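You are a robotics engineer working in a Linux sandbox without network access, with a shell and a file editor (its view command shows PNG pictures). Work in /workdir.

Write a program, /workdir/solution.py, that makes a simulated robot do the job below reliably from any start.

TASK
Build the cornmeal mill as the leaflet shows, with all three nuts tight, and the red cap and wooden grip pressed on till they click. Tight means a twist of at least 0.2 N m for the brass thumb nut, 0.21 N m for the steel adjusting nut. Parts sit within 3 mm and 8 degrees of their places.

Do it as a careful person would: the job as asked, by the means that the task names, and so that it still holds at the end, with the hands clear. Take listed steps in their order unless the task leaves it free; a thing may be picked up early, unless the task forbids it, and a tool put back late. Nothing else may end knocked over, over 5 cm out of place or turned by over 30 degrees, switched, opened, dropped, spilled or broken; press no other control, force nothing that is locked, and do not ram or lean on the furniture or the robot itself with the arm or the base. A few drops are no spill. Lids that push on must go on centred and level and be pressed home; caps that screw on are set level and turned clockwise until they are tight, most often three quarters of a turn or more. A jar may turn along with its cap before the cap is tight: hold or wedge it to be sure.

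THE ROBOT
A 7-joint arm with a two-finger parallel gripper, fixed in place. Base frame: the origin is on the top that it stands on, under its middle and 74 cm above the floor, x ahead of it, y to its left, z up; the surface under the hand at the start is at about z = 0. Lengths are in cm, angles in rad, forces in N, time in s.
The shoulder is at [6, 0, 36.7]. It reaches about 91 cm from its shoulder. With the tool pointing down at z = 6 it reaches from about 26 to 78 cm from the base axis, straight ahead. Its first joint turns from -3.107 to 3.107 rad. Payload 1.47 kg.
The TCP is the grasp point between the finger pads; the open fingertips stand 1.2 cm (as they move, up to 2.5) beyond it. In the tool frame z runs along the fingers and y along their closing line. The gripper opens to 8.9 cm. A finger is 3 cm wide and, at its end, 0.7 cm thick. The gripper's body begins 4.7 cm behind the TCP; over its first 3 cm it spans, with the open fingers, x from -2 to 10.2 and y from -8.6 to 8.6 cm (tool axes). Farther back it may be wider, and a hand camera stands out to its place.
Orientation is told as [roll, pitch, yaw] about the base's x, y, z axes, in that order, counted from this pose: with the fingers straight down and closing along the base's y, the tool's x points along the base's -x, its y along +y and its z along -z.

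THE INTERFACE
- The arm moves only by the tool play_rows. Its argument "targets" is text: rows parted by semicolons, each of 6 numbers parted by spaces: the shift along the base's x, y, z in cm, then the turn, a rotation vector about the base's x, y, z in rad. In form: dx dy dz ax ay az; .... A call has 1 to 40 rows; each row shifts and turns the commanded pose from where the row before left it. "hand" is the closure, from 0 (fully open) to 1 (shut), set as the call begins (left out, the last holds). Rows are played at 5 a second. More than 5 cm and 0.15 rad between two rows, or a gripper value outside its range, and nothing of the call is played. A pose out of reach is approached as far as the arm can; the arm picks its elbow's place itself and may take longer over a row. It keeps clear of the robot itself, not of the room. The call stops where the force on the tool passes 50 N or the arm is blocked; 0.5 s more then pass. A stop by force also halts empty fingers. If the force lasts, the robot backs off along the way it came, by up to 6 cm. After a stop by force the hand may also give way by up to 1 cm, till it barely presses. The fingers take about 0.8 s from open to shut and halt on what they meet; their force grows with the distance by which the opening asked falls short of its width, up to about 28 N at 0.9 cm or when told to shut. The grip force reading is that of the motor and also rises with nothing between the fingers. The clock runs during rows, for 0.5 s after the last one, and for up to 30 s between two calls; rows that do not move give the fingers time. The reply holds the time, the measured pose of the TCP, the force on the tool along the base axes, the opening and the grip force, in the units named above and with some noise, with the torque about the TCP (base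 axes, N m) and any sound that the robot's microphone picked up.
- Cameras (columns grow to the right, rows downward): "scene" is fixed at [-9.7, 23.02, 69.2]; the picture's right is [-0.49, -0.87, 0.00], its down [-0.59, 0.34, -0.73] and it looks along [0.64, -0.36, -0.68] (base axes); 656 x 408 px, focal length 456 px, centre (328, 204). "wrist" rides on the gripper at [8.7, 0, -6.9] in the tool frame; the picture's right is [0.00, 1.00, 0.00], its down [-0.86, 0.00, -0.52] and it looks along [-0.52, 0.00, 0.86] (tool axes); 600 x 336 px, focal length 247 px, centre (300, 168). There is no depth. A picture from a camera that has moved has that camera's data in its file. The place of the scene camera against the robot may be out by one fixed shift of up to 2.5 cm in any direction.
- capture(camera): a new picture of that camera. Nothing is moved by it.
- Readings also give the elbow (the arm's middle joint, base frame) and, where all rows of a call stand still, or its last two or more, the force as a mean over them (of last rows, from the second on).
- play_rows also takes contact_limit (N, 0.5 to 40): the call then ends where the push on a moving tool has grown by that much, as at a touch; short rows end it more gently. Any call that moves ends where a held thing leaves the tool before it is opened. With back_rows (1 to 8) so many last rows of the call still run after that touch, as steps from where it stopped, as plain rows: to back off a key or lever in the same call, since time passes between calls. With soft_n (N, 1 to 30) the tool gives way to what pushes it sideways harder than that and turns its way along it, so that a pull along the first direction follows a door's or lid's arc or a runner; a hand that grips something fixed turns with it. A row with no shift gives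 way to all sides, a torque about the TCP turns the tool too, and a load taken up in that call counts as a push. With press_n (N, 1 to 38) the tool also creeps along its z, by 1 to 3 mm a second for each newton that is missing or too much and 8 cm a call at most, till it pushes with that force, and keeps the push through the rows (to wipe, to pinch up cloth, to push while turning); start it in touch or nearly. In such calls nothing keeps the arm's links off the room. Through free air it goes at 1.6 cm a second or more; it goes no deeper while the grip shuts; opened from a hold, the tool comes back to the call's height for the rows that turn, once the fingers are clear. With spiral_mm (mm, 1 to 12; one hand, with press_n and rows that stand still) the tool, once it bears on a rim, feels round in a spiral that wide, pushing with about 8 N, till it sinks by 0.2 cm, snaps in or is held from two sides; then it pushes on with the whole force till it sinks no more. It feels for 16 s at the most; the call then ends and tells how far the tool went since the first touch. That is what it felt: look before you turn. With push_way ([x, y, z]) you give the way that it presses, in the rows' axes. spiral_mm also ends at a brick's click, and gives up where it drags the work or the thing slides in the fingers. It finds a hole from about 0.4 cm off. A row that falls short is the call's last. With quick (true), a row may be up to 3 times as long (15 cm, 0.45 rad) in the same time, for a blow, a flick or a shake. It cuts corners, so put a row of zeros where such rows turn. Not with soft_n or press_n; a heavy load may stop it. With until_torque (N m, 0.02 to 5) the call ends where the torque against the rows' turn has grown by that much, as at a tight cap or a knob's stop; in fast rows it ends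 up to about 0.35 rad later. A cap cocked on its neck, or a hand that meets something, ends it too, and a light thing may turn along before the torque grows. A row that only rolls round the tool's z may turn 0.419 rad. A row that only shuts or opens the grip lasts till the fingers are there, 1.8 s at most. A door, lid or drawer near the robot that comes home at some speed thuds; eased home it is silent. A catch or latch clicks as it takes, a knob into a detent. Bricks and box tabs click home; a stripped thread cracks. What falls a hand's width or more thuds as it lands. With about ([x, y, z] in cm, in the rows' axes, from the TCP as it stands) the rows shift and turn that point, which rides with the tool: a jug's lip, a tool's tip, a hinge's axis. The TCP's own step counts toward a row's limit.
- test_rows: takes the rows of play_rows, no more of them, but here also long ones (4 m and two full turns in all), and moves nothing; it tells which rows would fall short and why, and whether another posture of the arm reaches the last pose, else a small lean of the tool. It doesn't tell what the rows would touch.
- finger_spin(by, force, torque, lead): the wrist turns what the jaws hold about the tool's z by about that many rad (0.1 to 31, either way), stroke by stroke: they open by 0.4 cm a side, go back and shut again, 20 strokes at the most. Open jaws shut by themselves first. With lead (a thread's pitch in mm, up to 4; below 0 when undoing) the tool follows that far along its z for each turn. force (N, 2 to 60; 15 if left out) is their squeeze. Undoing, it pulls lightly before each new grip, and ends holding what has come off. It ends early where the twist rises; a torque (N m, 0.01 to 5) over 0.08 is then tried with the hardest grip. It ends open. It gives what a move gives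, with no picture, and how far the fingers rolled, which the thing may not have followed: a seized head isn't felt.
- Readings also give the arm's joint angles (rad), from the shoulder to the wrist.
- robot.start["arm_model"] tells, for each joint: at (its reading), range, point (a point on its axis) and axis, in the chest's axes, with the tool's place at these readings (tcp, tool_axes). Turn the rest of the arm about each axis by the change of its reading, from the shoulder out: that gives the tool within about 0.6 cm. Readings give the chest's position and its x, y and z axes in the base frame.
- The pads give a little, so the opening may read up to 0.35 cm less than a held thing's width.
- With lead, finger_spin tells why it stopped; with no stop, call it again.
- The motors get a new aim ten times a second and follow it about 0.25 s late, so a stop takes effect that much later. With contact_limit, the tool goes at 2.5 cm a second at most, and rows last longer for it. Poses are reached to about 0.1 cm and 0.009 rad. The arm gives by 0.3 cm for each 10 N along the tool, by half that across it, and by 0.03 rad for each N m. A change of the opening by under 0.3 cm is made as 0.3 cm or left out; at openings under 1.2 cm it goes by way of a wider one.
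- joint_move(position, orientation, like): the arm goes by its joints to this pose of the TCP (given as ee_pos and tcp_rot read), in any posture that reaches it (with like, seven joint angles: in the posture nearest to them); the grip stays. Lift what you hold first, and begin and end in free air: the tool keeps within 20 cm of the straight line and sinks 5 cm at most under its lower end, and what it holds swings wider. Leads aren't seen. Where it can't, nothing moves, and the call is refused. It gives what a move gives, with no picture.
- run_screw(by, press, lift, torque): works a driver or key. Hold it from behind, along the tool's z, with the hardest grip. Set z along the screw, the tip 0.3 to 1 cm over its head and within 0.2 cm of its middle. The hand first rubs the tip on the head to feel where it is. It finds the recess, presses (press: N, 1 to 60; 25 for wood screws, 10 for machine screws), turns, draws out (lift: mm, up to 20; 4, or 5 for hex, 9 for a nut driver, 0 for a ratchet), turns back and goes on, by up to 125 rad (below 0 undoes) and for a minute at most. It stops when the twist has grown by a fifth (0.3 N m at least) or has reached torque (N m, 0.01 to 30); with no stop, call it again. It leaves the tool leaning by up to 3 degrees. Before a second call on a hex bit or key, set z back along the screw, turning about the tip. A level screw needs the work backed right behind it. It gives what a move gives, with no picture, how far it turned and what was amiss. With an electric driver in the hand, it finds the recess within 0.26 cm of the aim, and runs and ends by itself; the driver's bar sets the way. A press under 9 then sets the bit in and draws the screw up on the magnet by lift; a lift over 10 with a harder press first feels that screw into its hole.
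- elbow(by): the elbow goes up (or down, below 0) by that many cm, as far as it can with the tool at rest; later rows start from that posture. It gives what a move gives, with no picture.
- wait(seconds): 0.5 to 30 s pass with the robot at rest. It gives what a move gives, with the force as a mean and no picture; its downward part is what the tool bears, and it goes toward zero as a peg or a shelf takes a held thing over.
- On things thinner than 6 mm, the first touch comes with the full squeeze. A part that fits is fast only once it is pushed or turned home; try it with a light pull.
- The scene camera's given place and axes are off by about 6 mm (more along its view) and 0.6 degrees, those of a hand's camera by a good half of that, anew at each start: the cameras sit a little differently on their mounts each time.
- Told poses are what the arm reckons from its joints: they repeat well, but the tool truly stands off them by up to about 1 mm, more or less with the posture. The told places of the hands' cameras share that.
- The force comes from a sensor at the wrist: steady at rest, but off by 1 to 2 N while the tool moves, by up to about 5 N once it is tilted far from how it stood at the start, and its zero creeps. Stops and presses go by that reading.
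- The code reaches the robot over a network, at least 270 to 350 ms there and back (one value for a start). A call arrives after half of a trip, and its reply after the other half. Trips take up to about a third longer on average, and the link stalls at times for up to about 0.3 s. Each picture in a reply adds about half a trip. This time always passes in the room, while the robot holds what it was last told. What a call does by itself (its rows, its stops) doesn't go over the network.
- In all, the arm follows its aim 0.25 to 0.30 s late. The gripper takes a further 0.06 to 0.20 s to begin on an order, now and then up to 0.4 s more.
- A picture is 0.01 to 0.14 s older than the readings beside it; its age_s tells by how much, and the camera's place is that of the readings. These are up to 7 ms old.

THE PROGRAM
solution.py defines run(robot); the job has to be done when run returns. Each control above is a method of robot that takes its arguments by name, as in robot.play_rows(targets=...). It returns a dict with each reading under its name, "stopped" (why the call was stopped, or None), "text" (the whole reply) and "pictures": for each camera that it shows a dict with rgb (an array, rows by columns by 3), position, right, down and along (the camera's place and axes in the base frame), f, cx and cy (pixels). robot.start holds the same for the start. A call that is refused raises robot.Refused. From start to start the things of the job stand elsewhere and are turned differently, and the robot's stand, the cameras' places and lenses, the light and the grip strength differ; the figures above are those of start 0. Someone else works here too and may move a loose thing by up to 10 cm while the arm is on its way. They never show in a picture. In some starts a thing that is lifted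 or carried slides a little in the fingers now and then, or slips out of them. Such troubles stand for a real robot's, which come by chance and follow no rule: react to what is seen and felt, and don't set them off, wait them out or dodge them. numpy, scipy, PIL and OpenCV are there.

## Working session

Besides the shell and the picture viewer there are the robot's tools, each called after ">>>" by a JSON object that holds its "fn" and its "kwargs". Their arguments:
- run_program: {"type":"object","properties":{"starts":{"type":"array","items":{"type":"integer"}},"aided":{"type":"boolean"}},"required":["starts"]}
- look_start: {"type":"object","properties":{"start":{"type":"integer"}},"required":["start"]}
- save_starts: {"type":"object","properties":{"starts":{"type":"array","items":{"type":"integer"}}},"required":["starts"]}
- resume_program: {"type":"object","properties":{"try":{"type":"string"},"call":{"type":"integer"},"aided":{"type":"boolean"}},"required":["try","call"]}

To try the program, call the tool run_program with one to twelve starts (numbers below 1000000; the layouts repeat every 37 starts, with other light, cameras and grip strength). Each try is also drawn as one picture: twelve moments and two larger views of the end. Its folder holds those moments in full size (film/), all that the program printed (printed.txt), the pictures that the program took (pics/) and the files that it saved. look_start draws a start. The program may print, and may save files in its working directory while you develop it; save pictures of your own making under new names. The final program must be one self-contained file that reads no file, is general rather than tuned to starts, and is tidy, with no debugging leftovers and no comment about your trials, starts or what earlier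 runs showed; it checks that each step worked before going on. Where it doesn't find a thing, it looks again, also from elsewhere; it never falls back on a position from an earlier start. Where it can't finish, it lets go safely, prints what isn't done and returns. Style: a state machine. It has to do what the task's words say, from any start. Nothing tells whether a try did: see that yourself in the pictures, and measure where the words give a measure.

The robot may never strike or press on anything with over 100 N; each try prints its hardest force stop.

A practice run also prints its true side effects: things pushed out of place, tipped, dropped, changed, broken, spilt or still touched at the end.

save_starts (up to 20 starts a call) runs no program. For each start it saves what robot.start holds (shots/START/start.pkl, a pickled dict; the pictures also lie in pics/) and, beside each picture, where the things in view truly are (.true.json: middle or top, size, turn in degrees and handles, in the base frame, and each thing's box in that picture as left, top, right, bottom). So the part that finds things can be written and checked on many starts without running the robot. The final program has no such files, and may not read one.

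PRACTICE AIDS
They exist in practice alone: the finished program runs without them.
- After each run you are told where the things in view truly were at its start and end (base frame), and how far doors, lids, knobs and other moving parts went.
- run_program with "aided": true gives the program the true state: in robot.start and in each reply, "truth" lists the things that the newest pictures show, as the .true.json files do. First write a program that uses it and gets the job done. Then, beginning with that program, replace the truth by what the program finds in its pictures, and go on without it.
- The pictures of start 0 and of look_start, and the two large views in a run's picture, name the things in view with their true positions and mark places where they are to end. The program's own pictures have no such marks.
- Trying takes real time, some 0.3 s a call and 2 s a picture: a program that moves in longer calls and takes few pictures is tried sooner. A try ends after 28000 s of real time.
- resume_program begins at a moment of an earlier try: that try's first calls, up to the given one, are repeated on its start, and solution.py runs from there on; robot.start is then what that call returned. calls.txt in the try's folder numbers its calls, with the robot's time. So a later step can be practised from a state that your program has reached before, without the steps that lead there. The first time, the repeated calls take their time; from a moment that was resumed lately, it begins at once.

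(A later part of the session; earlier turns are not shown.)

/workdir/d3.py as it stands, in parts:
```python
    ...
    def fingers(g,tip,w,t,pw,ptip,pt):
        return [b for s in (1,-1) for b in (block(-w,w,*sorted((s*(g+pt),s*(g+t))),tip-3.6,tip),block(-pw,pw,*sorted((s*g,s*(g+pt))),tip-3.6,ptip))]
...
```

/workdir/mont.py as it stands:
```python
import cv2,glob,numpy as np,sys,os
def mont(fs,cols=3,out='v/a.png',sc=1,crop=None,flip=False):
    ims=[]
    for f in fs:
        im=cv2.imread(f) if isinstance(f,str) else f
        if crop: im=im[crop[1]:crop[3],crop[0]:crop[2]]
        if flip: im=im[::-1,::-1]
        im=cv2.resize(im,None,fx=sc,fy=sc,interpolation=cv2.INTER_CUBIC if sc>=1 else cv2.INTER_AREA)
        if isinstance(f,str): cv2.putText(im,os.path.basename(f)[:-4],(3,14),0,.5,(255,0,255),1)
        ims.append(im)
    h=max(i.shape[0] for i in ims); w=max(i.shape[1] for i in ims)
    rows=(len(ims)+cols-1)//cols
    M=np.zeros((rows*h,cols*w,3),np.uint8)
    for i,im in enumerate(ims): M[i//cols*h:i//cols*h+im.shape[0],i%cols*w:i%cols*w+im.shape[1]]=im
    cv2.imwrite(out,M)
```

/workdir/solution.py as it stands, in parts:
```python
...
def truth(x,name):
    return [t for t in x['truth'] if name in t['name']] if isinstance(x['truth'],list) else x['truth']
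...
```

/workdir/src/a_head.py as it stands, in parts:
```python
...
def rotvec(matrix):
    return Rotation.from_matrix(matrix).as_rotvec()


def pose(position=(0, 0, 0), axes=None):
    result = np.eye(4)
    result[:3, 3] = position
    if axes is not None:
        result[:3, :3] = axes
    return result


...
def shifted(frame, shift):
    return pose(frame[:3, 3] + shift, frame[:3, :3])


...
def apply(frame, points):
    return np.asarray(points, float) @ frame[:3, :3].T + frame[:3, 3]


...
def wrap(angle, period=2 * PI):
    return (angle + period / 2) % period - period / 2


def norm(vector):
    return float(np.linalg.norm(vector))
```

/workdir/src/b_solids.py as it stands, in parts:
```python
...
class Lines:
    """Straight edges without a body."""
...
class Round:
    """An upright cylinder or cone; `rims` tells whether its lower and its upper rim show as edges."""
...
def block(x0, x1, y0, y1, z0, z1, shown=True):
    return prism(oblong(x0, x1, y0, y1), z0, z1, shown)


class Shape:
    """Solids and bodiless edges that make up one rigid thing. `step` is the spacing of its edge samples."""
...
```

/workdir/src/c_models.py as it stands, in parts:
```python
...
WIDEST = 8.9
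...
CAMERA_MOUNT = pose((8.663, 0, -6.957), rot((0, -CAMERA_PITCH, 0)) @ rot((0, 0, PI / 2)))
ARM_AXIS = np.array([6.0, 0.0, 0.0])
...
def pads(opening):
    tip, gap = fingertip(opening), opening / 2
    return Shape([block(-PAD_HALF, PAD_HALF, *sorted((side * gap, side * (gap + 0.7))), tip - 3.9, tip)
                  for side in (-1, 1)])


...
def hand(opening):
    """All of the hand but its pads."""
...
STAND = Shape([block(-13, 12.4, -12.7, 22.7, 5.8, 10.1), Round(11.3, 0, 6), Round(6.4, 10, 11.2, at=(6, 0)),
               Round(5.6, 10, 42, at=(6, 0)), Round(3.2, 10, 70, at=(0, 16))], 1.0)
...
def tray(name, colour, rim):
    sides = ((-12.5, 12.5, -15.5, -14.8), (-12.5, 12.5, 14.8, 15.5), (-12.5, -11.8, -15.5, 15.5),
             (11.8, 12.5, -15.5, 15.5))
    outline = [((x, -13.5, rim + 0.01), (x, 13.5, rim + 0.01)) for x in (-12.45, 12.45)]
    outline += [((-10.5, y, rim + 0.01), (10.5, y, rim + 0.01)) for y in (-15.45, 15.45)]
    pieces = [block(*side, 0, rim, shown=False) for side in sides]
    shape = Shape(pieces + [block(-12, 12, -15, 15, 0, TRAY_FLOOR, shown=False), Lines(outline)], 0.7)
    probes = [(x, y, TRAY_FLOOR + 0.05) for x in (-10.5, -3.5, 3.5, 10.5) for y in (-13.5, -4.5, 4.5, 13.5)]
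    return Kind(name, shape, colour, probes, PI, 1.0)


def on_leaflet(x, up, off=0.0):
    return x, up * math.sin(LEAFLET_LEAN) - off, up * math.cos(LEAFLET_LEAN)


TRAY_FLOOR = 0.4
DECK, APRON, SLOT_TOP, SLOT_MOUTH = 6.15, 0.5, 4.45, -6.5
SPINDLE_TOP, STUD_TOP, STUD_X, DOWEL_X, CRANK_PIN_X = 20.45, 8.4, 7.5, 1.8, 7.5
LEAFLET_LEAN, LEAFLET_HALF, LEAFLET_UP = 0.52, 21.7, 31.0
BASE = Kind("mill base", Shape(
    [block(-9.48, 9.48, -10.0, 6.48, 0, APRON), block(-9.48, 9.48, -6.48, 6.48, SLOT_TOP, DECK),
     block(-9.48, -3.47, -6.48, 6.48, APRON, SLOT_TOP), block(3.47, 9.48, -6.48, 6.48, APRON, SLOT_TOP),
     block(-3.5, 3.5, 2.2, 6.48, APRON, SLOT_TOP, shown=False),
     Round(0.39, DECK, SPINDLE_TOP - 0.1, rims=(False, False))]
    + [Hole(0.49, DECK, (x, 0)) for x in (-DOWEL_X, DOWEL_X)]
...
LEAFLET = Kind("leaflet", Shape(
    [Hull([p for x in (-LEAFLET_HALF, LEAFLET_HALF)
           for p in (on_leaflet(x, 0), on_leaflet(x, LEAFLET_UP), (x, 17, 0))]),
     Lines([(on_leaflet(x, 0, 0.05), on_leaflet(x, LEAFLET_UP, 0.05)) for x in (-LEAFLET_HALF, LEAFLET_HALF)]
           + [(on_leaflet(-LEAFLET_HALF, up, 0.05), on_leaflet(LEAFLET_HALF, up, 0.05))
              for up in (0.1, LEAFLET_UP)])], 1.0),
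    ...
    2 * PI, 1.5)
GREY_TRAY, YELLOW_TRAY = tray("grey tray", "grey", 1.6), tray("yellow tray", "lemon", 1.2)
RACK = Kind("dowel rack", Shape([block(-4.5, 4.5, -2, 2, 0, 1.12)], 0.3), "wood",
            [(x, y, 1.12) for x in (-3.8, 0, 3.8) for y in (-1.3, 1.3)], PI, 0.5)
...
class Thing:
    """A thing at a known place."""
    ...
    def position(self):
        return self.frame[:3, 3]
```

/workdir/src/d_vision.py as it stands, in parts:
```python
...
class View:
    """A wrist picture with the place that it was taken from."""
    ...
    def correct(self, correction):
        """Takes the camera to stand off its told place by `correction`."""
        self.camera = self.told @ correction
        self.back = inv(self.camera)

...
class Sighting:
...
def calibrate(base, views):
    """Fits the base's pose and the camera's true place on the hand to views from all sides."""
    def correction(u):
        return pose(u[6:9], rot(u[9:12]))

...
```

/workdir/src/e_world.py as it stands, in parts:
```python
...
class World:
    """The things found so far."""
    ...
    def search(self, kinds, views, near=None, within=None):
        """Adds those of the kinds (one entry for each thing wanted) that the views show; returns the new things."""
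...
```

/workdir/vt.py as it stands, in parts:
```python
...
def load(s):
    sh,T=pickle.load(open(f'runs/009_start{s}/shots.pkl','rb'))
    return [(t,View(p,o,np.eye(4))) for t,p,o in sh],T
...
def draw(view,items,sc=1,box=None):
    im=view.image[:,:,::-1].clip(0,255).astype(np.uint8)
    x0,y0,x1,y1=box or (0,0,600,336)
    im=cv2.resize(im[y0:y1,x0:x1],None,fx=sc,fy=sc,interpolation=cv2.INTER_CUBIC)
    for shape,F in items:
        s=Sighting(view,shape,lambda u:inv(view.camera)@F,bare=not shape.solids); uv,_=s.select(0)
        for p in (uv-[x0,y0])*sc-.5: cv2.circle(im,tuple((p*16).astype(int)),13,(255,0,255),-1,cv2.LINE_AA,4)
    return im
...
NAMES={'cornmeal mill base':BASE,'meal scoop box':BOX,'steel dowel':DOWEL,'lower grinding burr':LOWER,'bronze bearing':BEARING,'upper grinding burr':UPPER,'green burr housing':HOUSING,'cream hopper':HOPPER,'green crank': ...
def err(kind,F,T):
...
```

View /workdir/v/a.png

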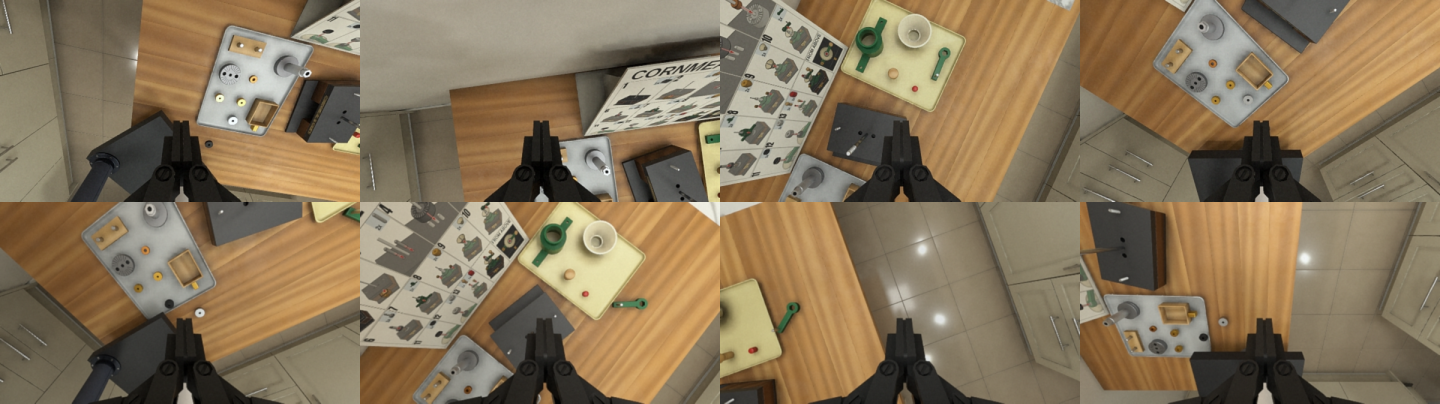

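View /workdir/runs/009_start14/film.png

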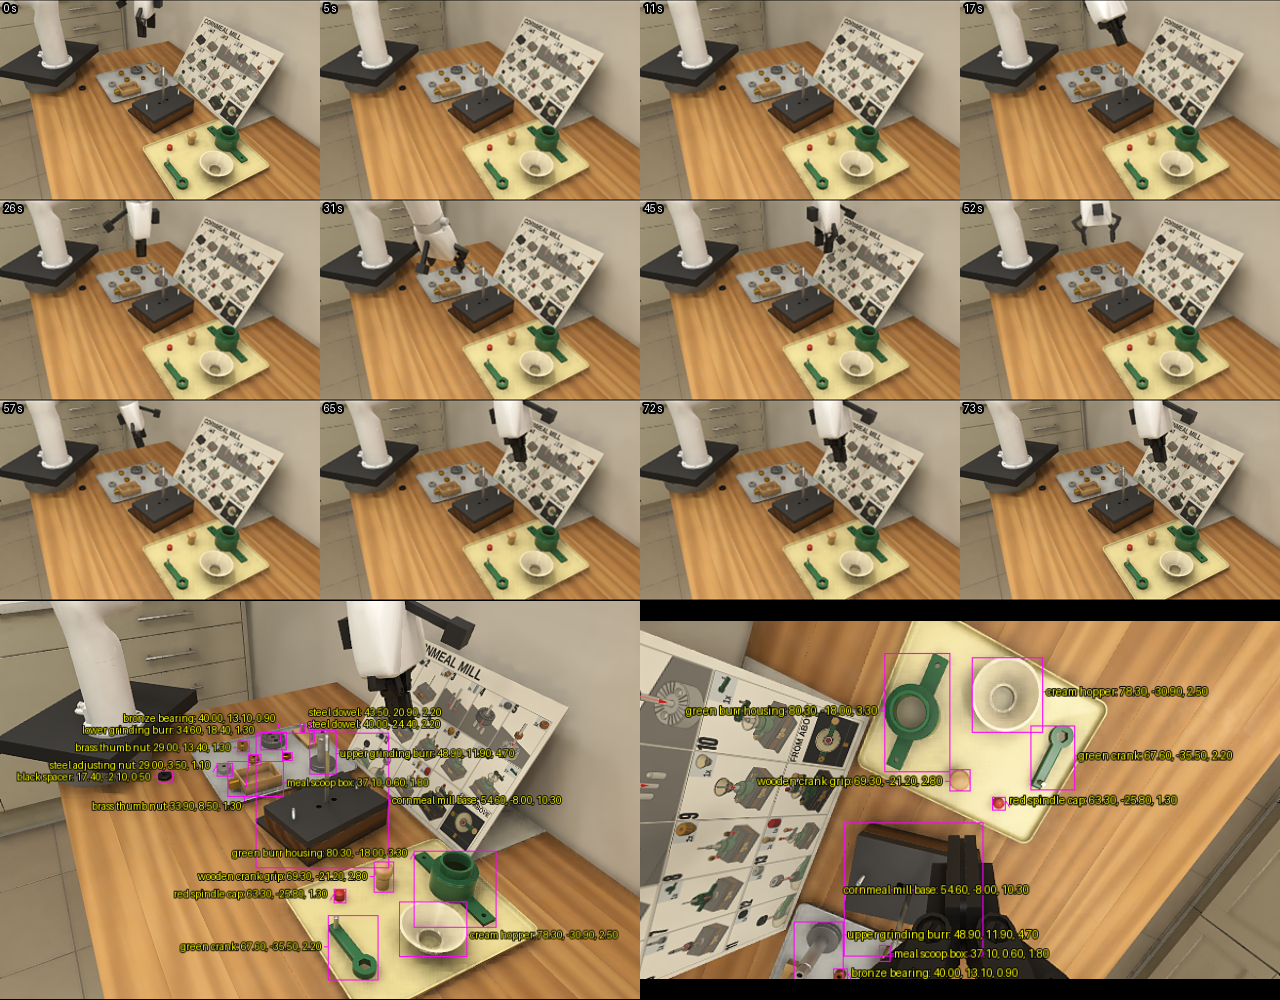

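```bash
cd /workdir && python3 - <<'E'
s=open('src/c_models.py').read()
s=s.replace("shape = Shape(pieces + [block(-12, 12, -15, 15, 0, TRAY_FLOOR, shown=False), Lines(outline)], 0.7)","shape = Shape(pieces + [Lines(outline)], 0.7)")
s=s.replace("Round(0.39, DECK, SPINDLE_TOP - 0.1, rims=(False, False))]","Round(0.39, DECK, SPINDLE_TOP - 0.05, rims=(False, True))]")
s=s.replace("on_leaflet(x, LEAFLET_UP), (x, 17, 0))]),","on_leaflet(x, LEAFLET_UP), (x, 18, 0))]),")
s=s.replace('''GREY_TRAY, YELLOW_TRAY =''','''WALL = Shape([block(-70, 70, 18.5, 30, 0, 90)], 5.0)
GREY_TRAY, YELLOW_TRAY =''')
open('src/c_models.py','w').write(s)
E
cat > src/f_arm.py <<'E'
# ---------------------------------------------------------------- the arm

DOWNWARD = np.diag([-1.0, 1.0, -1.0])


class Setback(Exception):
    """A step did not go as meant."""


def hand_axes(yaw, tilt=0.0, roll=0.0):
    """The tool's axes. At yaw 0 the camera is on the -x side; a positive tilt raises it over the fingers."""
    return rot((0, 0, yaw)) @ rot((0, tilt, 0)) @ rot((roll, 0, 0)) @ DOWNWARD


def bearing(point):
    return math.atan2(point[1] - ARM_AXIS[1], point[0] - ARM_AXIS[0])


class Kinematics:
    """The arm's joints, from the model that the robot tells."""

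    def __init__(self, start):
        model, chest = start["arm_model"], np.array(start["chest position"])
        self.rest, self.limits = np.array(model["at"]), np.array(model["range"]).T
        self.points, self.axes = np.array(model["point"]) + chest, np.array(model["axis"], float)
        self.axes /= np.linalg.norm(self.axes, axis=1)[:, None]
        self.tool = pose(model["tcp"] + chest, Rotation.from_matrix(np.array(model["tool_axes"]).T).as_matrix())

    def forward(self, joints):
        """The tool's pose, and a point on each joint's axis with its direction."""
        turn, shift, points, axes = np.eye(3), np.zeros(3), np.empty((7, 3)), np.empty((7, 3))
        for k, change in enumerate(joints - self.rest):
            points[k], axes[k] = turn @ self.points[k] + shift, turn @ self.axes[k]
            turn = turn @ rot(self.axes[k] * change)
            shift = points[k] - turn @ self.points[k]
        return pose(shift, turn) @ self.tool, points, axes

    def solve(self, target, seed=None):
        """Joint angles for a pose, well inside their ranges and with the elbow upright; None if there are none."""
        heading = bearing(target[:3, 3] - 24 * target[:3, 2])
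        if seed is None:
            seed = (heading, 0.3, 0, 1.4, 0, 0.9, wrap(heading - math.atan2(-target[0, 1], target[1, 1]) - PI))
        joints, straight = np.array(seed, float), np.array([0, 0, 0.5, 0, 0.15, 0, 0])
        for _ in range(40):
            tool, points, axes = self.forward(joints)
            error = np.r_[(target[:3, 3] - tool[:3, 3]) / 30, rotvec(target[:3, :3] @ tool[:3, :3].T)]
            slopes = np.vstack([np.cross(axes, tool[:3, 3] - points).T / 30, axes.T])
            pull = -straight * joints
            damping = np.eye(6) * (1e-5 + 0.05 * error @ error)
            change = pull + slopes.T @ np.linalg.solve(slopes @ slopes.T + damping, error - slopes @ pull)
            if np.abs(change).max() < 4e-3 and np.abs(error).max() < 1e-3:
                break
            joints += change * min(1.0, 0.5 / np.abs(change).max())
            joints[:6] = np.clip(joints[:6], self.limits[0, :6] + 0.08, self.limits[1, :6] - 0.08)
        joints[6] = wrap(joints[6])
        return joints if np.abs(error).max() < 2e-3 and joints[3] > 0.55 and abs(joints[6]) < 2.9 else None

    def links(self, joints):
        """The tool's pose, and the middles of balls of 5 cm radius that cover the forearm and the wrist."""
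        tool, points, axes = self.forward(joints)
        forearm = points[5] - np.arange(0, 36, 3.0)[:, None] * axes[4]
        flange = tool[:3, 3] - np.array([[22.0], [26.0], [30.0], [34.0]]) * tool[:3, 2]
        return tool, np.vstack([forearm, flange, (points[5] + points[6]) / 2])


class Arm:
    """The robot's controls, in terms of poses."""

    def __init__(self, robot):
        self.robot, self.reading = robot, robot.start
        self.correction = np.eye(4)

    @property
    def tool(self):
        return pose(self.reading["ee_pos"], hand_axes(*self.reading["tcp_rot"][::-1]))

    @property
    def joints(self):
        return np.array(self.reading["joint angles"])

    @property
    def opening(self):
        return self.reading["opening"]

    @property
    def force(self):
        return np.array(self.reading["wrist_force"])

    def play(self, rows, **options):
        """Plays up to 40 rows; tells why they were stopped, if they were."""
        text = ";".join(" ".join(f"{value:.5f}" for value in row) for row in rows)
        self.reading = self.robot.play_rows(targets=text, **options)
        return self.reading["stopped"]

    def rows_to(self, target, step=2.0, turn=0.12):
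        tool = self.tool
        whole = np.r_[target[:3, 3] - tool[:3, 3], rotvec(target[:3, :3] @ tool[:3, :3].T)]
        count = min(40, max(1, math.ceil(max(norm(whole[:3]) / step, norm(whole[3:]) / turn))))
        return [whole / count] * count

    def line(self, target, step=2.0, **options):
        return self.play(self.rows_to(target, step), **options)

    def shift(self, shift, step=2.0, **options):
        return self.line(shifted(self.tool, shift), step, **options)

    def settle(self, target, point=(0, 0, 0), within=0.015):
        """Brings a point of the tool exactly to where it is in the target pose."""
        for _ in range(6):
            tool = self.tool
            miss, turn = apply(target, point) - apply(tool, point), rotvec(target[:3, :3] @ tool[:3, :3].T)
            if norm(miss[:2]) < within and abs(miss[2]) < 0.08 and norm(turn) < 0.008:
                break
            self.play([np.r_[miss, np.zeros(3)] if norm(turn) < 0.008 else self.rows_to(target, 5)[0], np.zeros(6)])

    def swing(self, target, joints):
        angles = Rotation.from_matrix(target[:3, :3] @ DOWNWARD).as_euler("xyz")
        try:
            self.reading = self.robot.joint_move(position=target[:3, 3].tolist(), orientation=angles.tolist(),
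                                                 like=joints.tolist())
        except self.robot.Refused as refusal:
            raise Setback(f"a move was refused ({refusal})") from refusal
        return self.reading["stopped"]

    def grip(self, opening):
        self.play([np.zeros(6)] * 4, hand=float(np.clip(1 - opening / WIDEST, 0, 1)))

    def rest(self, seconds=0.5):
        self.reading = self.robot.wait(seconds=seconds)

    def look(self):
        self.rest()
        return View(self.robot.capture(camera="wrist")["pictures"]["wrist"], self.opening, self.correction)


class Pilot:
    """Keeps the arm clear of things. `load` is the held thing's shape with its pose in the tool's frame."""

    def __init__(self, arm, kinematics, world):
        self.arm, self.kinematics, self.world = arm, kinematics, world

    def obstacles(self, but=()):
        found = [(thing.kind.shape, thing.frame) for thing in self.world.things if thing not in but]
        return found + [(STAND, np.eye(4))] + [(WALL, thing.frame) for thing in self.world.all(LEAFLET)]

    @staticmethod
    def room(bodies, obstacles, cap=3.0):
        """The least gap between the bodies and the obstacles or the table."""
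        for shape, frame in bodies:
            cap = min(cap, float((shape.skin @ frame[2, :3]).min() + frame[2, 3]))
            for other, other_frame in obstacles:
                cap = gap(shape, frame, other, other_frame, cap)
                if cap < 0:
                    return cap
        return cap

    def arm_room(self, joints, obstacles, cap=3.0):
        balls = self.kinematics.links(joints)[1]
        return min(shape.distance(apply(inv(frame), balls), cap + 5) for shape, frame in obstacles
                   if shape is not STAND) - 5 if len(obstacles) > 1 else cap

    def room_at(self, joints, opening, load, obstacles, cap=3.0):
        tool = self.kinematics.forward(joints)[0]
        bodies = [(pads(opening), tool), (hand(opening), tool)] + ([(load[0], tool @ load[1])] if load else [])
        return min(self.room(bodies, obstacles, cap), self.arm_room(joints, obstacles, cap))

    def route(self, start, goal, opening, load=None, but=()):
        """Postures that lead clear of all things from one posture to another, as low as can be; or None."""
        obstacles, forward = self.obstacles(but), self.kinematics.forward
        ends = [self.room_at(joints, opening, load, obstacles) for joints in (start, goal)]

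        def clear(first, second, margin):
            count = int(max(norm(forward(first)[0][:3, 3] - forward(second)[0][:3, 3]) / 1.5,
                            np.abs(second - first).max() / 0.07)) + 2
            shares = np.arange(1, count + 1) * 0.618 % 1
            return all(self.room_at(first + share * (second - first), opening, load, obstacles, margin) >= margin
                       for share in shares)

        def raised(joints, height):
            tool = forward(joints)[0]
            if height < tool[2, 3] + 1:
                return joints
            return self.kinematics.solve(shifted(tool, (height - tool[2, 3]) * UP), joints)

        lowest = min(forward(joints)[0][2, 3] for joints in (start, goal))
        for height in lowest + np.arange(0, 40, 3.0):
            first, second = raised(start, height), raised(goal, height)
            if (first is not None and second is not None and clear(first, second, 2.0)
                    and (first is start or clear(start, first, min(1.5, ends[0] - 0.2)))
                    and (second is goal or clear(second, goal, min(1.5, ends[1] - 0.2)))):
                return first, second
        return None

    def travel(self, target, load=None, but=(), joints=None):
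        """Takes the tool to a pose: straight up, across by the joints and straight down."""
        arm, forward = self.arm, self.kinematics.forward
        start, goal = arm.joints, self.kinematics.solve(target) if joints is None else joints
        found = None if goal is None else self.route(start, goal, round(arm.opening, 1), load, but)
        if found is None:
            raise Setback("there is no clear way")
        first, second = found
        stopped = first is not start and arm.line(forward(first)[0], 3.0)
        legs = math.ceil(max(abs(second[0] - first[0]) / 1.2, np.abs(second - first).max() / 3.2, 0.1))
        for leg in range(1, legs + 1):
            between = first + (second - first) * leg / legs
            stopped = stopped or arm.swing(forward(between)[0], between)
        stopped = stopped or (second is not goal and arm.line(target, 3.0))
        if stopped:
            raise Setback(f"the arm was stopped on its way ({stopped})")

    def viewpoint(self, point, distance, twist=0.0, tilt=0.5, roll=0.0, aside=0.0, above=0.0):
        """A pose, with its posture, from which the camera looks at a point; or None if it is not free."""
        axes = hand_axes(bearing(point) + PI + twist, tilt, roll)
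        mount = axes @ CAMERA_MOUNT[:3]
        target = pose(point - mount @ [aside, -above, distance, 1], axes)
        joints = self.kinematics.solve(target)
        if joints is None or self.room_at(joints, WIDEST, None, self.obstacles()) < 2.5:
            return None
        return target, joints


E
cat > src/z_x.py <<'E'
def survey(arm,pilot,world):
    arm.line(shifted(arm.tool,(35-arm.tool[2,3])*UP),4,hand=1.0)
    over=[]
    for radius,heading,tilt in ((34,1.0,.1),(40,.65,.6),(40,-.1,.6),(34,0,.1)):
        pilot.travel(pose(ARM_AXIS+(radius*math.cos(heading),radius*math.sin(heading),35),hand_axes(heading+PI,tilt)))
        over.append(arm.look())
    base=world.search([BASE],over)[0]
    world.search([LEAFLET],over,base.position,40)
    print('first',DEBUG)
    cal=[]
    for (twist,tilt,roll,distance,aside),opening in zip(((-2.4,0,0,31,0),(-1.5,-.4,0,30,7),(-.7,.3,0,33,-9),(0,0,.35,31,0),(.9,.5,0,30,0),(2.3,-.3,0,31,-6)),(8.9,8.9,5.3,5.3,2.7,8.9)):
        for extra in (0,4,8):
            spot=pilot.viewpoint(base.position+8*UP,distance+extra,twist,tilt,roll,aside)
            if spot: break
        if not spot: print('no view',twist); continue
        pilot.travel(spot[0],joints=spot[1]); arm.grip(opening); cal.append(arm.look())
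    base.frame,arm.correction,agreed=calibrate(base.frame,cal)
    print('cal',agreed,arm.correction[:3,3],rotvec(arm.correction[:3,:3]))
    for v in over+cal: v.correct(arm.correction)
    world.things=[base]
    world.search([LEAFLET],over+cal,base.position,40); world.search(list(TRAYS),over+cal)
    arm.grip(0); close=[]
    for tray in world.all(*TRAYS):
        for twist,distance in ((0,36),(.5,30)):
            spot=next(filter(None,(pilot.viewpoint(tray.position,distance+extra,twist,tilt,above=3) for extra in (0,5) for tilt in (.5,.7,.9,.3))),None)
            if spot: pilot.travel(spot[0],joints=spot[1]); close.append(arm.look())
            else: print('no tray view')
    world.search(PARTS+[RACK],over+close)
    return over,cal,close
def run(robot):
    robot=Spy(robot)
    arm=Arm(robot); world=World(); pilot=Pilot(arm,Kinematics(robot.start),world)
    try: survey(arm,pilot,world)
    except Exception: print(traceback.format_exc())
    print([(t.kind.name,t.position.round(1).tolist()) for t in world.things]); print(DEBUG)
    pickle.dump(dict(pics=robot.pics,truth=list(robot.truth.values()),world=[(t.kind.name,t.frame) for t in world.things],cor=arm.correction,start={k:v for k,v in robot.start.items() if k!='pictures'}),open('survey.pkl','wb'))
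E
cat > dev_spy.py <<'E'
import builtins,pickle,traceback,os,time
np.set_printoptions(suppress=True,precision=3,linewidth=200)
cv2.setNumThreads(1)
LOG=open('log.txt','w')
def print(*a): builtins.print(*a,file=LOG,flush=True)
class Spy:
    def __init__(s,r):
        s.r=r; s.start=r.start; s.Refused=r.Refused; s.n=0; s.pics=[]; s.truth={}; s.now=[]; s.opening=r.start.get('opening'); s.note(r.start)
    def note(s,x):
        for t in x.get('truth') or []: s.truth[(t['name'],tuple(t['centre']))]=t
        if x.get('truth'): s.now=x['truth']
    def __getattr__(s,name):
        def call(**k):
            s.n+=1
            try: x=getattr(s.r,name)(**k)
            except s.r.Refused as e: print(f'  #{s.n}',name,k,'REFUSED',e); raise
            s.note(x)
            if name=='capture': s.pics.append((x['pictures']['wrist'],s.opening)); print(f'  #{s.n} capture'); return x
            s.opening=x['opening']
            if 'targets' in k:
                rows=np.array([r.split() for r in k['targets'].split(';')],float); k=dict(k,targets=(len(rows),rows.sum(0).round(3).tolist()))
            if name=='joint_move': k={'like':np.round(k['like'],2).tolist()}
            extra=[l for l in x['text'].split('\n') if not l.startswith(('time_s','ee_pos','tcp_rot','wrist_force','moment','opening','finger_force','joint angles','elbow','chest','truth'))]
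            print(f'  #{s.n} t{x["time_s"]}',name,str(k).replace("'",''),'->',x['ee_pos'],x['tcp_rot'],'F',x['wrist_force'],'M',x['moment'],'o',x['opening'],x['finger_force'],x['joint angles'] if name=='joint_move' else '',x['stopped'] or '',' '.join(extra)[:400])
            return x
        return call
E
cat src/[a-f]_*.py dev_spy.py src/z_x.py > solution.py; sed -i 's/\[a-e\]_/[a-g]_/' vt.py
cat > t5.py <<'E'
from vt import *
st=pickle.load(open('shots/4/start.pkl','rb')); K=Kinematics(st)
t0=time.time()
for r,az,z,yaw,tilt in ((34,1,35,0,.1),(40,.65,35,0,.6),(55,.5,10,1.5,.6),(30,.5,3,0,.6),(30,.5,3,.5,.6),(82,.3,6,0,.6),(11,0,3,2.5,.5),(11,0,3,0,-.45),(72,0,5,0,0),(90,0,5,0,.5)):
    q=K.solve(pose(ARM_AXIS+(r*math.cos(az),r*math.sin(az),z),hand_axes(az+PI+yaw,tilt))); print(r,yaw,tilt,q)
print(time.time()-t0,len(hand(8.9).skin),len(BASE.shape.skin),len(WALL.skin),len(STAND.skin))
E
python3 t5.py
```

```text
34 0 0.1 [ 1.    -0.544  0.     2.5   -0.     1.086  0.   ]
40 0 0.6 [ 0.65  -0.633  0.     2.786 -0.     0.389  0.   ]
55 1.5 0.6 [ 0.16   0.696  0.172  1.821  0.674  0.842 -2.213]
30 0 0.6 [ 0.5    0.936  0.     2.931  0.    -1.325  0.   ]
30 0.5 0.6 None
82 0 0.6 [ 0.3    1.4   -0.     0.817  0.     0.325  0.   ]
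11 2.5 0.5 None
11 0 -0.45 [ 0.     0.267 -0.     3.038  0.     0.287  0.   ]
72 0 0 None
90 0 0.5 None
0.029062509536743164 898 1384 200 1190
```

>>> {"fn": "run_program", "kwargs": {"starts": [0,2,13,15,16,18], "aided": true}}

```text
start 0: the program ran to its end; ended at 84 s after 50 calls; force stops 0; side effects: none; picture: runs/010_start0/film.png
truly, at the start (base frame, cm): cornmeal mill base middle [55.3, -7.3, 10.3], turned -55.0 degrees; meal scoop box middle [36.2, 0.3, 1.8], turned -46.0 degrees; steel dowel middle [39.4, 24.1, 2.2], turned -46.0 degrees; steel dowel middle [42.9, 20.5, 2.2], turned -46.0 degrees; lower grinding burr middle [34.0, 18.2, 1.3], turned -46.0 degrees; bronze bearing middle [39.3, 12.8, 0.9], turned -46.0 degrees; upper grinding burr middle [48.2, 11.5, 4.7], turned -46.0 degrees; green burr housing middle [80.3, -18.0, 3.3], turned -45.0 degrees; cream hopper middle [78.3, -30.9, 2.5], turned -45.0 degrees; green crank middle [65.8, -34.1, 2.2], turned 146.0 degrees; black spacer middle [23.3, 8.4, 0.9], turned -46.0 degrees; brass thumb nut middle [28.3, 13.3, 1.3], turned -46.0 degrees; brass thumb nut middle [33.2, 8.3, 1.3], turned -46.0 degrees; steel adjusting nut middle [26.3, 2.4, 1.1], turned 155.0 degrees; red spindle cap middle [63.3, -25.8, 1.3], turned -45.0 degrees; wooden crank grip middle [69.3, -21.2, 2.8], turned -45.0 degrees
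truly, at the end (base frame, cm): cornmeal mill base middle [55.3, -7.3, 10.3], turned -55.0 degrees; meal scoop box middle [36.2, 0.3, 1.8], turned -46.0 degrees; steel dowel middle [39.4, 24.1, 2.2], turned -46.0 degrees; steel dowel middle [42.9, 20.5, 2.2], turned -46.0 degrees; lower grinding burr middle [34.0, 18.2, 1.3], turned -46.0 degrees; bronze bearing middle [39.3, 12.8, 0.9], turned -46.0 degrees; upper grinding burr middle [48.2, 11.5, 4.7], turned -46.0 degrees; green burr housing middle [80.3, -18.0, 3.3], turned -45.0 degrees; cream hopper middle [78.3, -30.9, 2.5], turned -45.0 degrees; green crank middle [65.8, -34.1, 2.2], turned 146.0 degrees; black spacer middle [23.3, 8.4, 0.9], turned -46.0 degrees; brass thumb nut middle [28.3, 13.3, 1.3], turned -46.0 degrees; brass thumb nut middle [33.2, 8.3, 1.3], turned -46.0 degrees; steel adjusting nut middle [26.3, 2.4, 1.1], turned 155.0 degrees; wooden crank grip middle [69.3, -21.2, 2.8], turned -45.0 degrees; pale yellow enamel tray middle [74.2, -26.2, 0.6], turned -45.0 degrees

start 2: the program ran to its end; ended at 84 s after 50 calls; force stops 0; side effects: none; picture: runs/010_start2/film.png
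truly, at the start (base frame, cm): cornmeal mill base middle [48.4, 28.0, 10.3], turned 101.0 degrees; meal scoop box middle [30.8, 21.6, 1.8], turned 0.0 degrees; steel dowel middle [16.0, 40.5, 2.2], turned 0.0 degrees; steel dowel middle [21.0, 40.5, 2.2], turned 0.0 degrees; lower grinding burr middle [16.5, 32.5, 1.3], turned 0.0 degrees; bronze bearing middle [24.0, 32.5, 0.9], turned 0.0 degrees; upper grinding burr middle [31.2, 38.0, 4.7], turned 0.0 degrees; green burr housing middle [74.5, 39.0, 3.3], turned 0.0 degrees; cream hopper middle [82.2, 28.5, 2.5], turned 0.0 degrees; green crank middle [73.2, 2.2, 1.8], turned 152.0 degrees; black spacer middle [16.0, 18.0, 0.9], turned 0.0 degrees; brass thumb nut middle [16.0, 25.0, 1.3], turned 0.0 degrees; brass thumb nut middle [23.0, 25.0, 1.3], turned 0.0 degrees; steel adjusting nut middle [23.0, 18.0, 1.1], turned 0.0 degrees; red spindle cap middle [68.0, 21.5, 1.3], turned 0.0 degrees; wooden crank grip middle [69.0, 29.0, 2.8], turned 0.0 degrees
truly, at the end (base frame, cm): cornmeal mill base middle [48.4, 28.0, 10.3], turned 101.0 degrees; meal scoop box middle [30.8, 21.6, 1.8], turned 0.0 degrees; steel dowel middle [16.0, 40.5, 2.2], turned 0.0 degrees; steel dowel middle [21.0, 40.5, 2.2], turned 0.0 degrees; lower grinding burr middle [16.5, 32.5, 1.3], turned 0.0 degrees; bronze bearing middle [24.0, 32.5, 0.9], turned 0.0 degrees; upper grinding burr middle [31.2, 38.0, 4.7], turned 0.0 degrees; green burr housing middle [74.5, 39.0, 3.3], turned 0.0 degrees; cream hopper middle [82.2, 28.5, 2.5], turned 0.0 degrees; green crank middle [73.2, 2.2, 1.8], turned 152.0 degrees; black spacer middle [16.0, 18.0, 0.9], turned 0.0 degrees; brass thumb nut middle [16.0, 25.0, 1.3], turned 0.0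 degrees; brass thumb nut middle [23.0, 25.0, 1.3], turned 0.0 degrees; steel adjusting nut middle [23.0, 18.0, 1.1], turned 0.0 degrees; red spindle cap middle [68.0, 21.5, 1.3], turned 0.0 degrees; wooden crank grip middle [69.0, 29.0, 2.8], turned 0.0 degrees

start 13: the program ran to its end; ended at 88 s after 50 calls; force stops 0; side effects: none; picture: runs/010_start13/film.png
truly, at the start (base frame, cm): cornmeal mill base middle [49.0, -8.1, 10.3], turned 27.0 degrees; meal scoop box middle [32.9, 3.8, 1.8], turned -35.0 degrees; steel dowel middle [31.5, 27.7, 2.2], turned -35.0 degrees; steel dowel middle [35.6, 24.9, 2.2], turned -35.0 degrees; lower grinding burr middle [27.3, 20.9, 1.3], turned -35.0 degrees; bronze bearing middle [33.5, 16.6, 0.9], turned -35.0 degrees; upper grinding burr middle [42.5, 17.0, 4.7], turned -35.0 degrees; green burr housing middle [76.7, -14.5, 3.3], turned -45.0 degrees; cream hopper middle [74.7, -27.4, 2.5], turned -45.0 degrees; green crank middle [55.5, -35.6, 1.8], turned 179.0 degrees; black spacer middle [18.7, 9.2, 0.9], turned -35.0 degrees; brass thumb nut middle [22.6, 15.0, 1.3], turned -35.0 degrees; brass thumb nut middle [28.4, 11.0, 1.3], turned -35.0 degrees; steel adjusting nut middle [24.4, 5.2, 1.1], turned -35.0 degrees; red spindle cap middle [59.8, -22.3, 1.3], turned -45.0 degrees; wooden crank grip middle [65.8, -17.7, 2.8], turned -45.0 degrees
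truly, at the end (base frame, cm): cornmeal mill base middle [49.0, -8.1, 10.3], turned 27.0 degrees; meal scoop box middle [32.9, 3.8, 1.8], turned -35.0 degrees; steel dowel middle [31.5, 27.7, 2.2], turned -35.0 degrees; steel dowel middle [35.6, 24.9, 2.2], turned -35.0 degrees; lower grinding burr middle [27.3, 20.9, 1.3], turned -35.0 degrees; bronze bearing middle [33.5, 16.6, 0.9], turned -35.0 degrees; upper grinding burr middle [42.5, 17.0, 4.7], turned -35.0 degrees; green burr housing middle [76.7, -14.5, 3.3], turned -45.0 degrees; cream hopper middle [74.7, -27.4, 2.5], turned -45.0 degrees; green crank middle [55.5, -35.6, 1.8], turned 179.0 degrees; black spacer middle [18.7, 9.2, 0.9], turned -35.0 degrees; brass thumb nut middle [22.6, 15.0, 1.3], turned -35.0 degrees; brass thumb nut middle [28.4, 11.0, 1.3], turned -35.0 degrees; steel adjusting nut middle [24.4, 5.2, 1.1], turned -35.0 degrees; red spindle cap middle [59.8, -22.3, 1.3], turned -45.0 degrees; wooden crank grip middle [65.8, -17.7, 2.8], turned -45.0 degrees

start 15: the program ran to its end; ended at 89 s after 51 calls; force stops 0; side effects: none; picture: runs/010_start15/film.png
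truly, at the start (base frame, cm): cornmeal mill base middle [57.1, -6.7, 10.3], turned -155.0 degrees; meal scoop box middle [37.3, -0.3, 1.8], turned -44.0 degrees; steel dowel middle [39.8, 23.6, 2.2], turned -44.0 degrees; lower grinding burr middle [34.6, 17.5, 1.3], turned -44.0 degrees; bronze bearing middle [40.0, 12.3, 0.9], turned -44.0 degrees; upper grinding burr middle [49.0, 11.2, 4.7], turned -44.0 degrees; green burr housing middle [81.5, -20.2, 3.3], turned -48.0 degrees; cream hopper middle [78.9, -32.9, 2.5], turned -48.0 degrees; green crank middle [62.8, -42.0, 1.8], turned -25.0 degrees; black spacer middle [24.2, 7.4, 0.9], turned -44.0 degrees; brass thumb nut middle [29.0, 12.4, 1.3], turned -44.0 degrees; brass thumb nut middle [34.1, 7.6, 1.3], turned -44.0 degrees; steel adjusting nut middle [29.2, 2.5, 1.1], turned -44.0 degrees; red spindle cap middle [64.2, -27.1, 1.3], turned -48.0 degrees; wooden crank grip middle [70.4, -22.8, 2.8], turned -48.0 degrees; pale yellow enamel tray middle [75.1, -28.0, 0.6], turned -48.0 degrees
truly, at the end (base frame, cm): cornmeal mill base middle [57.1, -6.7, 10.3], turned -155.0 degrees; meal scoop box middle [37.3, -0.3, 1.8], turned -44.0 degrees; steel dowel middle [39.8, 23.6, 2.2], turned -44.0 degrees; steel dowel middle [43.4, 20.1, 2.2], turned -44.0 degrees; lower grinding burr middle [34.6, 17.5, 1.3], turned -44.0 degrees; bronze bearing middle [40.0, 12.3, 0.9], turned -44.0 degrees; upper grinding burr middle [49.0, 11.2, 4.7], turned -44.0 degrees; green burr housing middle [81.5, -20.2, 3.3], turned -48.0 degrees; cream hopper middle [78.9, -32.9, 2.5], turned -48.0 degrees; green crank middle [62.8, -42.0, 1.8], turned -25.0 degrees; black spacer middle [24.2, 7.4, 0.9], turned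 -44.0 degrees; brass thumb nut middle [29.0, 12.4, 1.3], turned -44.0 degrees; brass thumb nut middle [34.1, 7.6, 1.3], turned -44.0 degrees; steel adjusting nut middle [29.2, 2.5, 1.1], turned -44.0 degrees; red spindle cap middle [64.2, -27.1, 1.3], turned -48.0 degrees; wooden crank grip middle [70.4, -22.8, 2.8], turned -48.0 degrees

start 16: the program ran to its end; ended at 84 s after 50 calls; force stops 0; side effects: none; picture: runs/010_start16/film.png
truly, at the start (base frame, cm): cornmeal mill base middle [48.9, 30.5, 10.3], turned 75.0 degrees; meal scoop box middle [30.8, 21.6, 1.8], turned 0.0 degrees; steel dowel middle [16.0, 40.5, 2.2], turned 0.0 degrees; steel dowel middle [21.0, 40.5, 2.2], turned 0.0 degrees; lower grinding burr middle [16.5, 32.5, 1.3], turned 0.0 degrees; bronze bearing middle [24.0, 32.5, 0.9], turned 0.0 degrees; upper grinding burr middle [31.2, 38.0, 4.7], turned 0.0 degrees; green burr housing middle [74.5, 39.0, 3.3], turned 0.0 degrees; cream hopper middle [82.2, 28.5, 2.5], turned 0.0 degrees; green crank middle [79.0, 17.8, 2.2], turned 0.0 degrees; black spacer middle [16.0, 18.0, 0.9], turned 0.0 degrees; brass thumb nut middle [16.0, 25.0, 1.3], turned 0.0 degrees; brass thumb nut middle [23.0, 25.0, 1.3], turned 0.0 degrees; steel adjusting nut middle [25.6, 5.8, 0.7], turned 44.0 degrees; red spindle cap middle [68.0, 21.5, 1.3], turned 0.0 degrees; wooden crank grip middle [69.0, 29.0, 2.8], turned 0.0 degrees
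truly, at the end (base frame, cm): cornmeal mill base middle [48.9, 30.5, 10.3], turned 75.0 degrees; meal scoop box middle [30.8, 21.6, 1.8], turned 0.0 degrees; steel dowel middle [16.0, 40.5, 2.2], turned 0.0 degrees; steel dowel middle [21.0, 40.5, 2.2], turned 0.0 degrees; lower grinding burr middle [16.5, 32.5, 1.3], turned 0.0 degrees; bronze bearing middle [24.0, 32.5, 0.9], turned 0.0 degrees; upper grinding burr middle [31.2, 38.0, 4.7], turned 0.0 degrees; green burr housing middle [74.5, 39.0, 3.3], turned 0.0 degrees; cream hopper middle [82.2, 28.5, 2.5], turned 0.0 degrees; green crank middle [79.0, 17.8, 2.2], turned 0.0 degrees; black spacer middle [16.0, 18.0, 0.9], turned 0.0 degrees; brass thumb nut middle [16.0, 25.0, 1.3], turned 0.0 degrees; brass thumb nut middle [23.0, 25.0, 1.3], turned 0.0 degrees; steel adjusting nut middle [25.6, 5.8, 0.7], turned 44.0 degrees; red spindle cap middle [68.0, 21.5, 1.3], turned 0.0 degrees; wooden crank grip middle [69.0, 29.0, 2.8], turned 0.0 degrees

start 18: the program ran to its end; ended at 91 s after 50 calls; force stops 0; side effects: none; picture: runs/010_start18/film.png
truly, at the start (base frame, cm): cornmeal mill base middle [45.4, 34.2, 10.3], turned 166.0 degrees; meal scoop box middle [24.9, 26.0, 1.8], turned -2.0 degrees; steel dowel middle [15.6, 45.2, 2.2], turned -2.0 degrees; lower grinding burr middle [10.9, 37.3, 1.3], turned -2.0 degrees; bronze bearing middle [18.4, 37.1, 0.9], turned -2.0 degrees; upper grinding burr middle [25.7, 42.4, 4.7], turned -2.0 degrees; green burr housing middle [69.5, 44.0, 3.3], turned 0.0 degrees; cream hopper middle [77.2, 33.5, 2.5], turned 0.0 degrees; green crank middle [68.8, 13.8, 1.8], turned 130.0 degrees; black spacer middle [14.7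, 20.4, 0.9], turned -25.0 degrees; brass thumb nut middle [10.2, 29.8, 1.3], turned -2.0 degrees; brass thumb nut middle [17.2, 29.7, 1.3], turned -2.0 degrees; steel adjusting nut middle [21.3, 12.6, 0.7], turned 153.0 degrees; red spindle cap middle [63.0, 26.5, 1.3], turned 0.0 degrees; wooden crank grip middle [64.0, 34.0, 2.8], turned 0.0 degrees
truly, at the end (base frame, cm): cornmeal mill base middle [45.4, 34.2, 10.3], turned 166.0 degrees; meal scoop box middle [24.9, 26.0, 1.8], turned -2.0 degrees; steel dowel middle [10.6, 45.3, 2.2], turned -2.0 degrees; steel dowel middle [15.6, 45.2, 2.2], turned -2.0 degrees; lower grinding burr middle [10.9, 37.3, 1.3], turned -2.0 degrees; bronze bearing middle [18.4, 37.1, 0.9], turned -2.0 degrees; upper grinding burr middle [25.7, 42.4, 4.7], turned -2.0 degrees; green burr housing middle [69.5, 44.0, 3.3], turned 0.0 degrees; cream hopper middle [77.2, 33.5, 2.5], turned 0.0 degrees; green crank middle [68.8, 13.8, 1.8], turned 130.0 degrees; black spacer middle [14.7, 20.4, 0.9], turned -25.0 degrees; brass thumb nut middle [10.2, 29.8, 1.3], turned -2.0 degrees; brass thumb nut middle [17.2, 29.7, 1.3], turned -2.0 degrees; steel adjusting nut middle [21.3, 12.6, 0.7], turned 153.0 degrees; red spindle cap middle [63.0, 26.5, 1.3], turned 0.0 degrees; wooden crank grip middle [64.0, 34.0, 2.8], turned 0.0 degrees
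```

```bash
cd /workdir && cat >> vt.py <<'E'
KINDS={k.name:k for k in list(NAMES.values())+[RACK]}
def loadw(d):
    D=pickle.load(open(f'runs/{d}/survey.pkl','rb')); W=World(); W.things=[Thing(KINDS[n],F) for n,F in D['world']]
    return W,D
E
cat > t6.py <<'E'
from vt import *
for d in sys.argv[1:]:
    W,D=loadw(d); L=open(f'runs/{d}/log.txt').read().split('\n')
    print(d,[l[:100] for l in L if l.startswith(('cal','no ','Trace'))])
    dbg=eval(L[-2])
    print('  ',' | '.join('%s %s %s'%(k.name[:7],' '.join('%.2f,%d'%err(k,t.frame,D['truth']) for t in W.all(k)),[x[1] for x in dbg if x[0]==k.name and x[4]][:3]) for k in dict.fromkeys([BASE,LEAFLET,*TRAYS,RACK]+PARTS)))
E
python3 t6.py $(cd runs; ls -d 010_*)
```

```text
010_start0 ['cal 0.7852305443506131 [ 0.307  0.242 -0.25 ] [-0.002  0.001  0.002]']
   mill ba 0.10,0 [0.73] | leaflet 99.00,0 [0.69, 0.65] | grey tr 99.00,0 [0.73] | yellow  99.00,0 [0.58] | dowel r 0.15,0 [0.77] | scoop b 0.12,0 [0.54] | lower b 0.14,0 [0.81] | bearing 0.22,0 [0.55] | upper b 0.11,-2 [0.68] | housing 0.16,0 [0.79] | thumb n 0.18,0 0.20,0 [0.61, 0.48] | hopper 0.17,0 [0.56] | crank 0.03,1 [0.5] | spacer 0.15,0 [0.78] | adjusti 0.16,0 [0.66] | wooden  0.11,0 [0.71] | red cap 0.19,0 [0.65]
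010_start13 ['cal 0.7666968118559058 [ 0.314  0.237 -0.469] [ 0.003  0.005 -0.001]']
   mill ba 0.08,0 [0.55] | leaflet 99.00,0 [0.57, 0.8] | grey tr 99.00,0 [0.69] | yellow  99.00,0 [0.78] | dowel r 0.11,0 [0.79] | scoop b 0.12,0 [0.53] | lower b 0.15,0 [0.8] | bearing 0.13,0 [0.71] | upper b 0.12,-3 [0.69] | housing 0.11,0 [0.8] | thumb n 0.11,0 0.17,0 [0.64, 0.63] | hopper 0.10,0 [0.79] | crank 0.17,0 [0.75] | spacer 0.07,0 [0.71] | adjusti 0.07,0 [0.7] | wooden  0.07,0 [0.81] | red cap 0.19,0 [0.65]
010_start15 ['cal 0.7869100924127026 [-0.046  0.285  0.143] [0.003 0.003 0.006]']
   mill ba 0.11,-1 [0.8] | leaflet 0.61,0 [0.72, 0.56] | grey tr 0.36,0 [0.68] | yellow  0.07,0 [0.77] | dowel r 0.11,0 [0.81] | scoop b 0.13,0 [0.58] | lower b 0.11,0 [0.81] | bearing 0.13,0 [0.73] | upper b 0.10,-2 [0.69] | housing 0.09,0 [0.79] | thumb n 0.10,0 0.11,0 [0.68, 0.64] | hopper 0.11,0 [0.77] | crank 0.04,0 [0.76] | spacer 0.08,0 [0.77] | adjusti 6.95,0 [0.71] | wooden  0.11,0 [0.81] | red cap 0.15,0 [0.66]
010_start16 ['cal 0.7899177895170474 [ 0.467 -0.094 -0.049] [ 0.001 -0.001  0.001]']
   mill ba 0.08,0 [0.77] | leaflet 99.00,0 [0.56, 0.52] | grey tr 99.00,0 [0.7] | yellow  99.00,0 [0.77] | dowel r 0.10,0 [0.8] | scoop b 0.12,0 [0.78] | lower b 0.08,0 [0.83] | bearing 0.12,0 [0.86] | upper b 0.12,-1 [0.73] | housing 0.13,0 [0.82] | thumb n 0.11,0 0.10,0 [0.82, 0.75] | hopper 0.13,0 [0.79] | crank 0.10,0 [0.77] | spacer 0.09,0 [0.78] | adjusti 0.05,0 [0.8] | wooden  0.15,0 [0.85] | red cap 0.16,0 [0.79]
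010_start18 ['cal 0.8052086937945272 [-0.331  0.179 -0.403] [ 0.007 -0.001 -0.002]']
   mill ba 0.02,0 [0.75] | leaflet 0.71,0 [0.72] | grey tr 0.29,0 [0.7] | yellow  0.04,0 [0.79] | dowel r 0.10,0 [0.78] | scoop b 0.13,0 [0.71] | lower b 0.09,1 [0.82] | bearing 0.09,0 [0.86] | upper b 0.12,1 [0.67] | housing 0.06,0 [0.78] | thumb n 0.03,0 0.09,0 [0.82, 0.8] | hopper 0.04,0 [0.84] | crank 0.03,0 [0.75] | spacer 0.05,0 [0.72] | adjusti 0.10,0 [0.79] | wooden  0.04,0 [0.83] | red cap 0.08,0 [0.68]
010_start2 ['cal 0.7827505415044014 [-0.054  0.042 -0.449] [-0.004 -0.004 -0.003]']
   mill ba 0.04,0 [0.67] | leaflet 99.00,0 [0.54, 0.64] | grey tr 99.00,0 [0.76] | yellow  99.00,0 [0.76] | dowel r 0.00,0 [0.78] | scoop b 0.05,0 [0.77] | lower b 0.02,0 [0.81] | bearing 0.05,0 [0.84] | upper b 0.05,-1 [0.68] | housing 0.04,0 [0.79] | thumb n 0.06,0 0.03,0 [0.78, 0.76] | hopper 0.07,0 [0.8] | crank 0.17,0 [0.73] | spacer 0.02,0 [0.79] | adjusti 0.04,0 [0.74] | wooden  0.06,0 [0.82] | red cap 0.08,0 [0.75]
```

```bash
cd /workdir && cat >> vt.py <<'E'
def loadv(D): return [View(p,o,D['cor']) for p,o in D['pics']]
E
python3 - <<'E'
from vt import *
W,D=loadw('010_start15'); V=loadv(D)
print([(t.kind.name,t.position.round(1)) for t in W.all(STEEL_NUT,SPACER,THUMB_NUT,BOX)])
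dbg=eval(open('runs/010_start15/log.txt').read().split('\n')[-2]); print([x for x in dbg if 'adj' in x[0]])
ims=[draw(v,[(t.kind.shape,t.frame) for t in W.all(STEEL_NUT,LEAFLET)]) for v in V[10:12]]
W,D=loadw('010_start0'); V=loadv(D)
ims+=[draw(v,[(t.kind.shape,t.frame) for t in W.all(LEAFLET)]) for v in (V[10],V[12])]
mont(ims,2)
E
```

```text
[('spacer', array([24.3,  7.3,  0.4])), ('adjusting nut', array([24.3,  7.4,  0.4])), ('thumb nut', array([34.1,  7.5,  0.4])), ('thumb nut', array([29.1, 12.3,  0.4])), ('scoop box', array([38.2,  0.5,  0.4]))]
[('adjusting nut', 0.71, [24.3, 7.4], 0, True), ('adjusting nut', 0.67, [29.3, 2.5], 0, False), ('adjusting nut', 0.49, [78.9, -33.1], 0, False), ('adjusting nut', 0.24, [50.7, 11.4], 0, False)]
```

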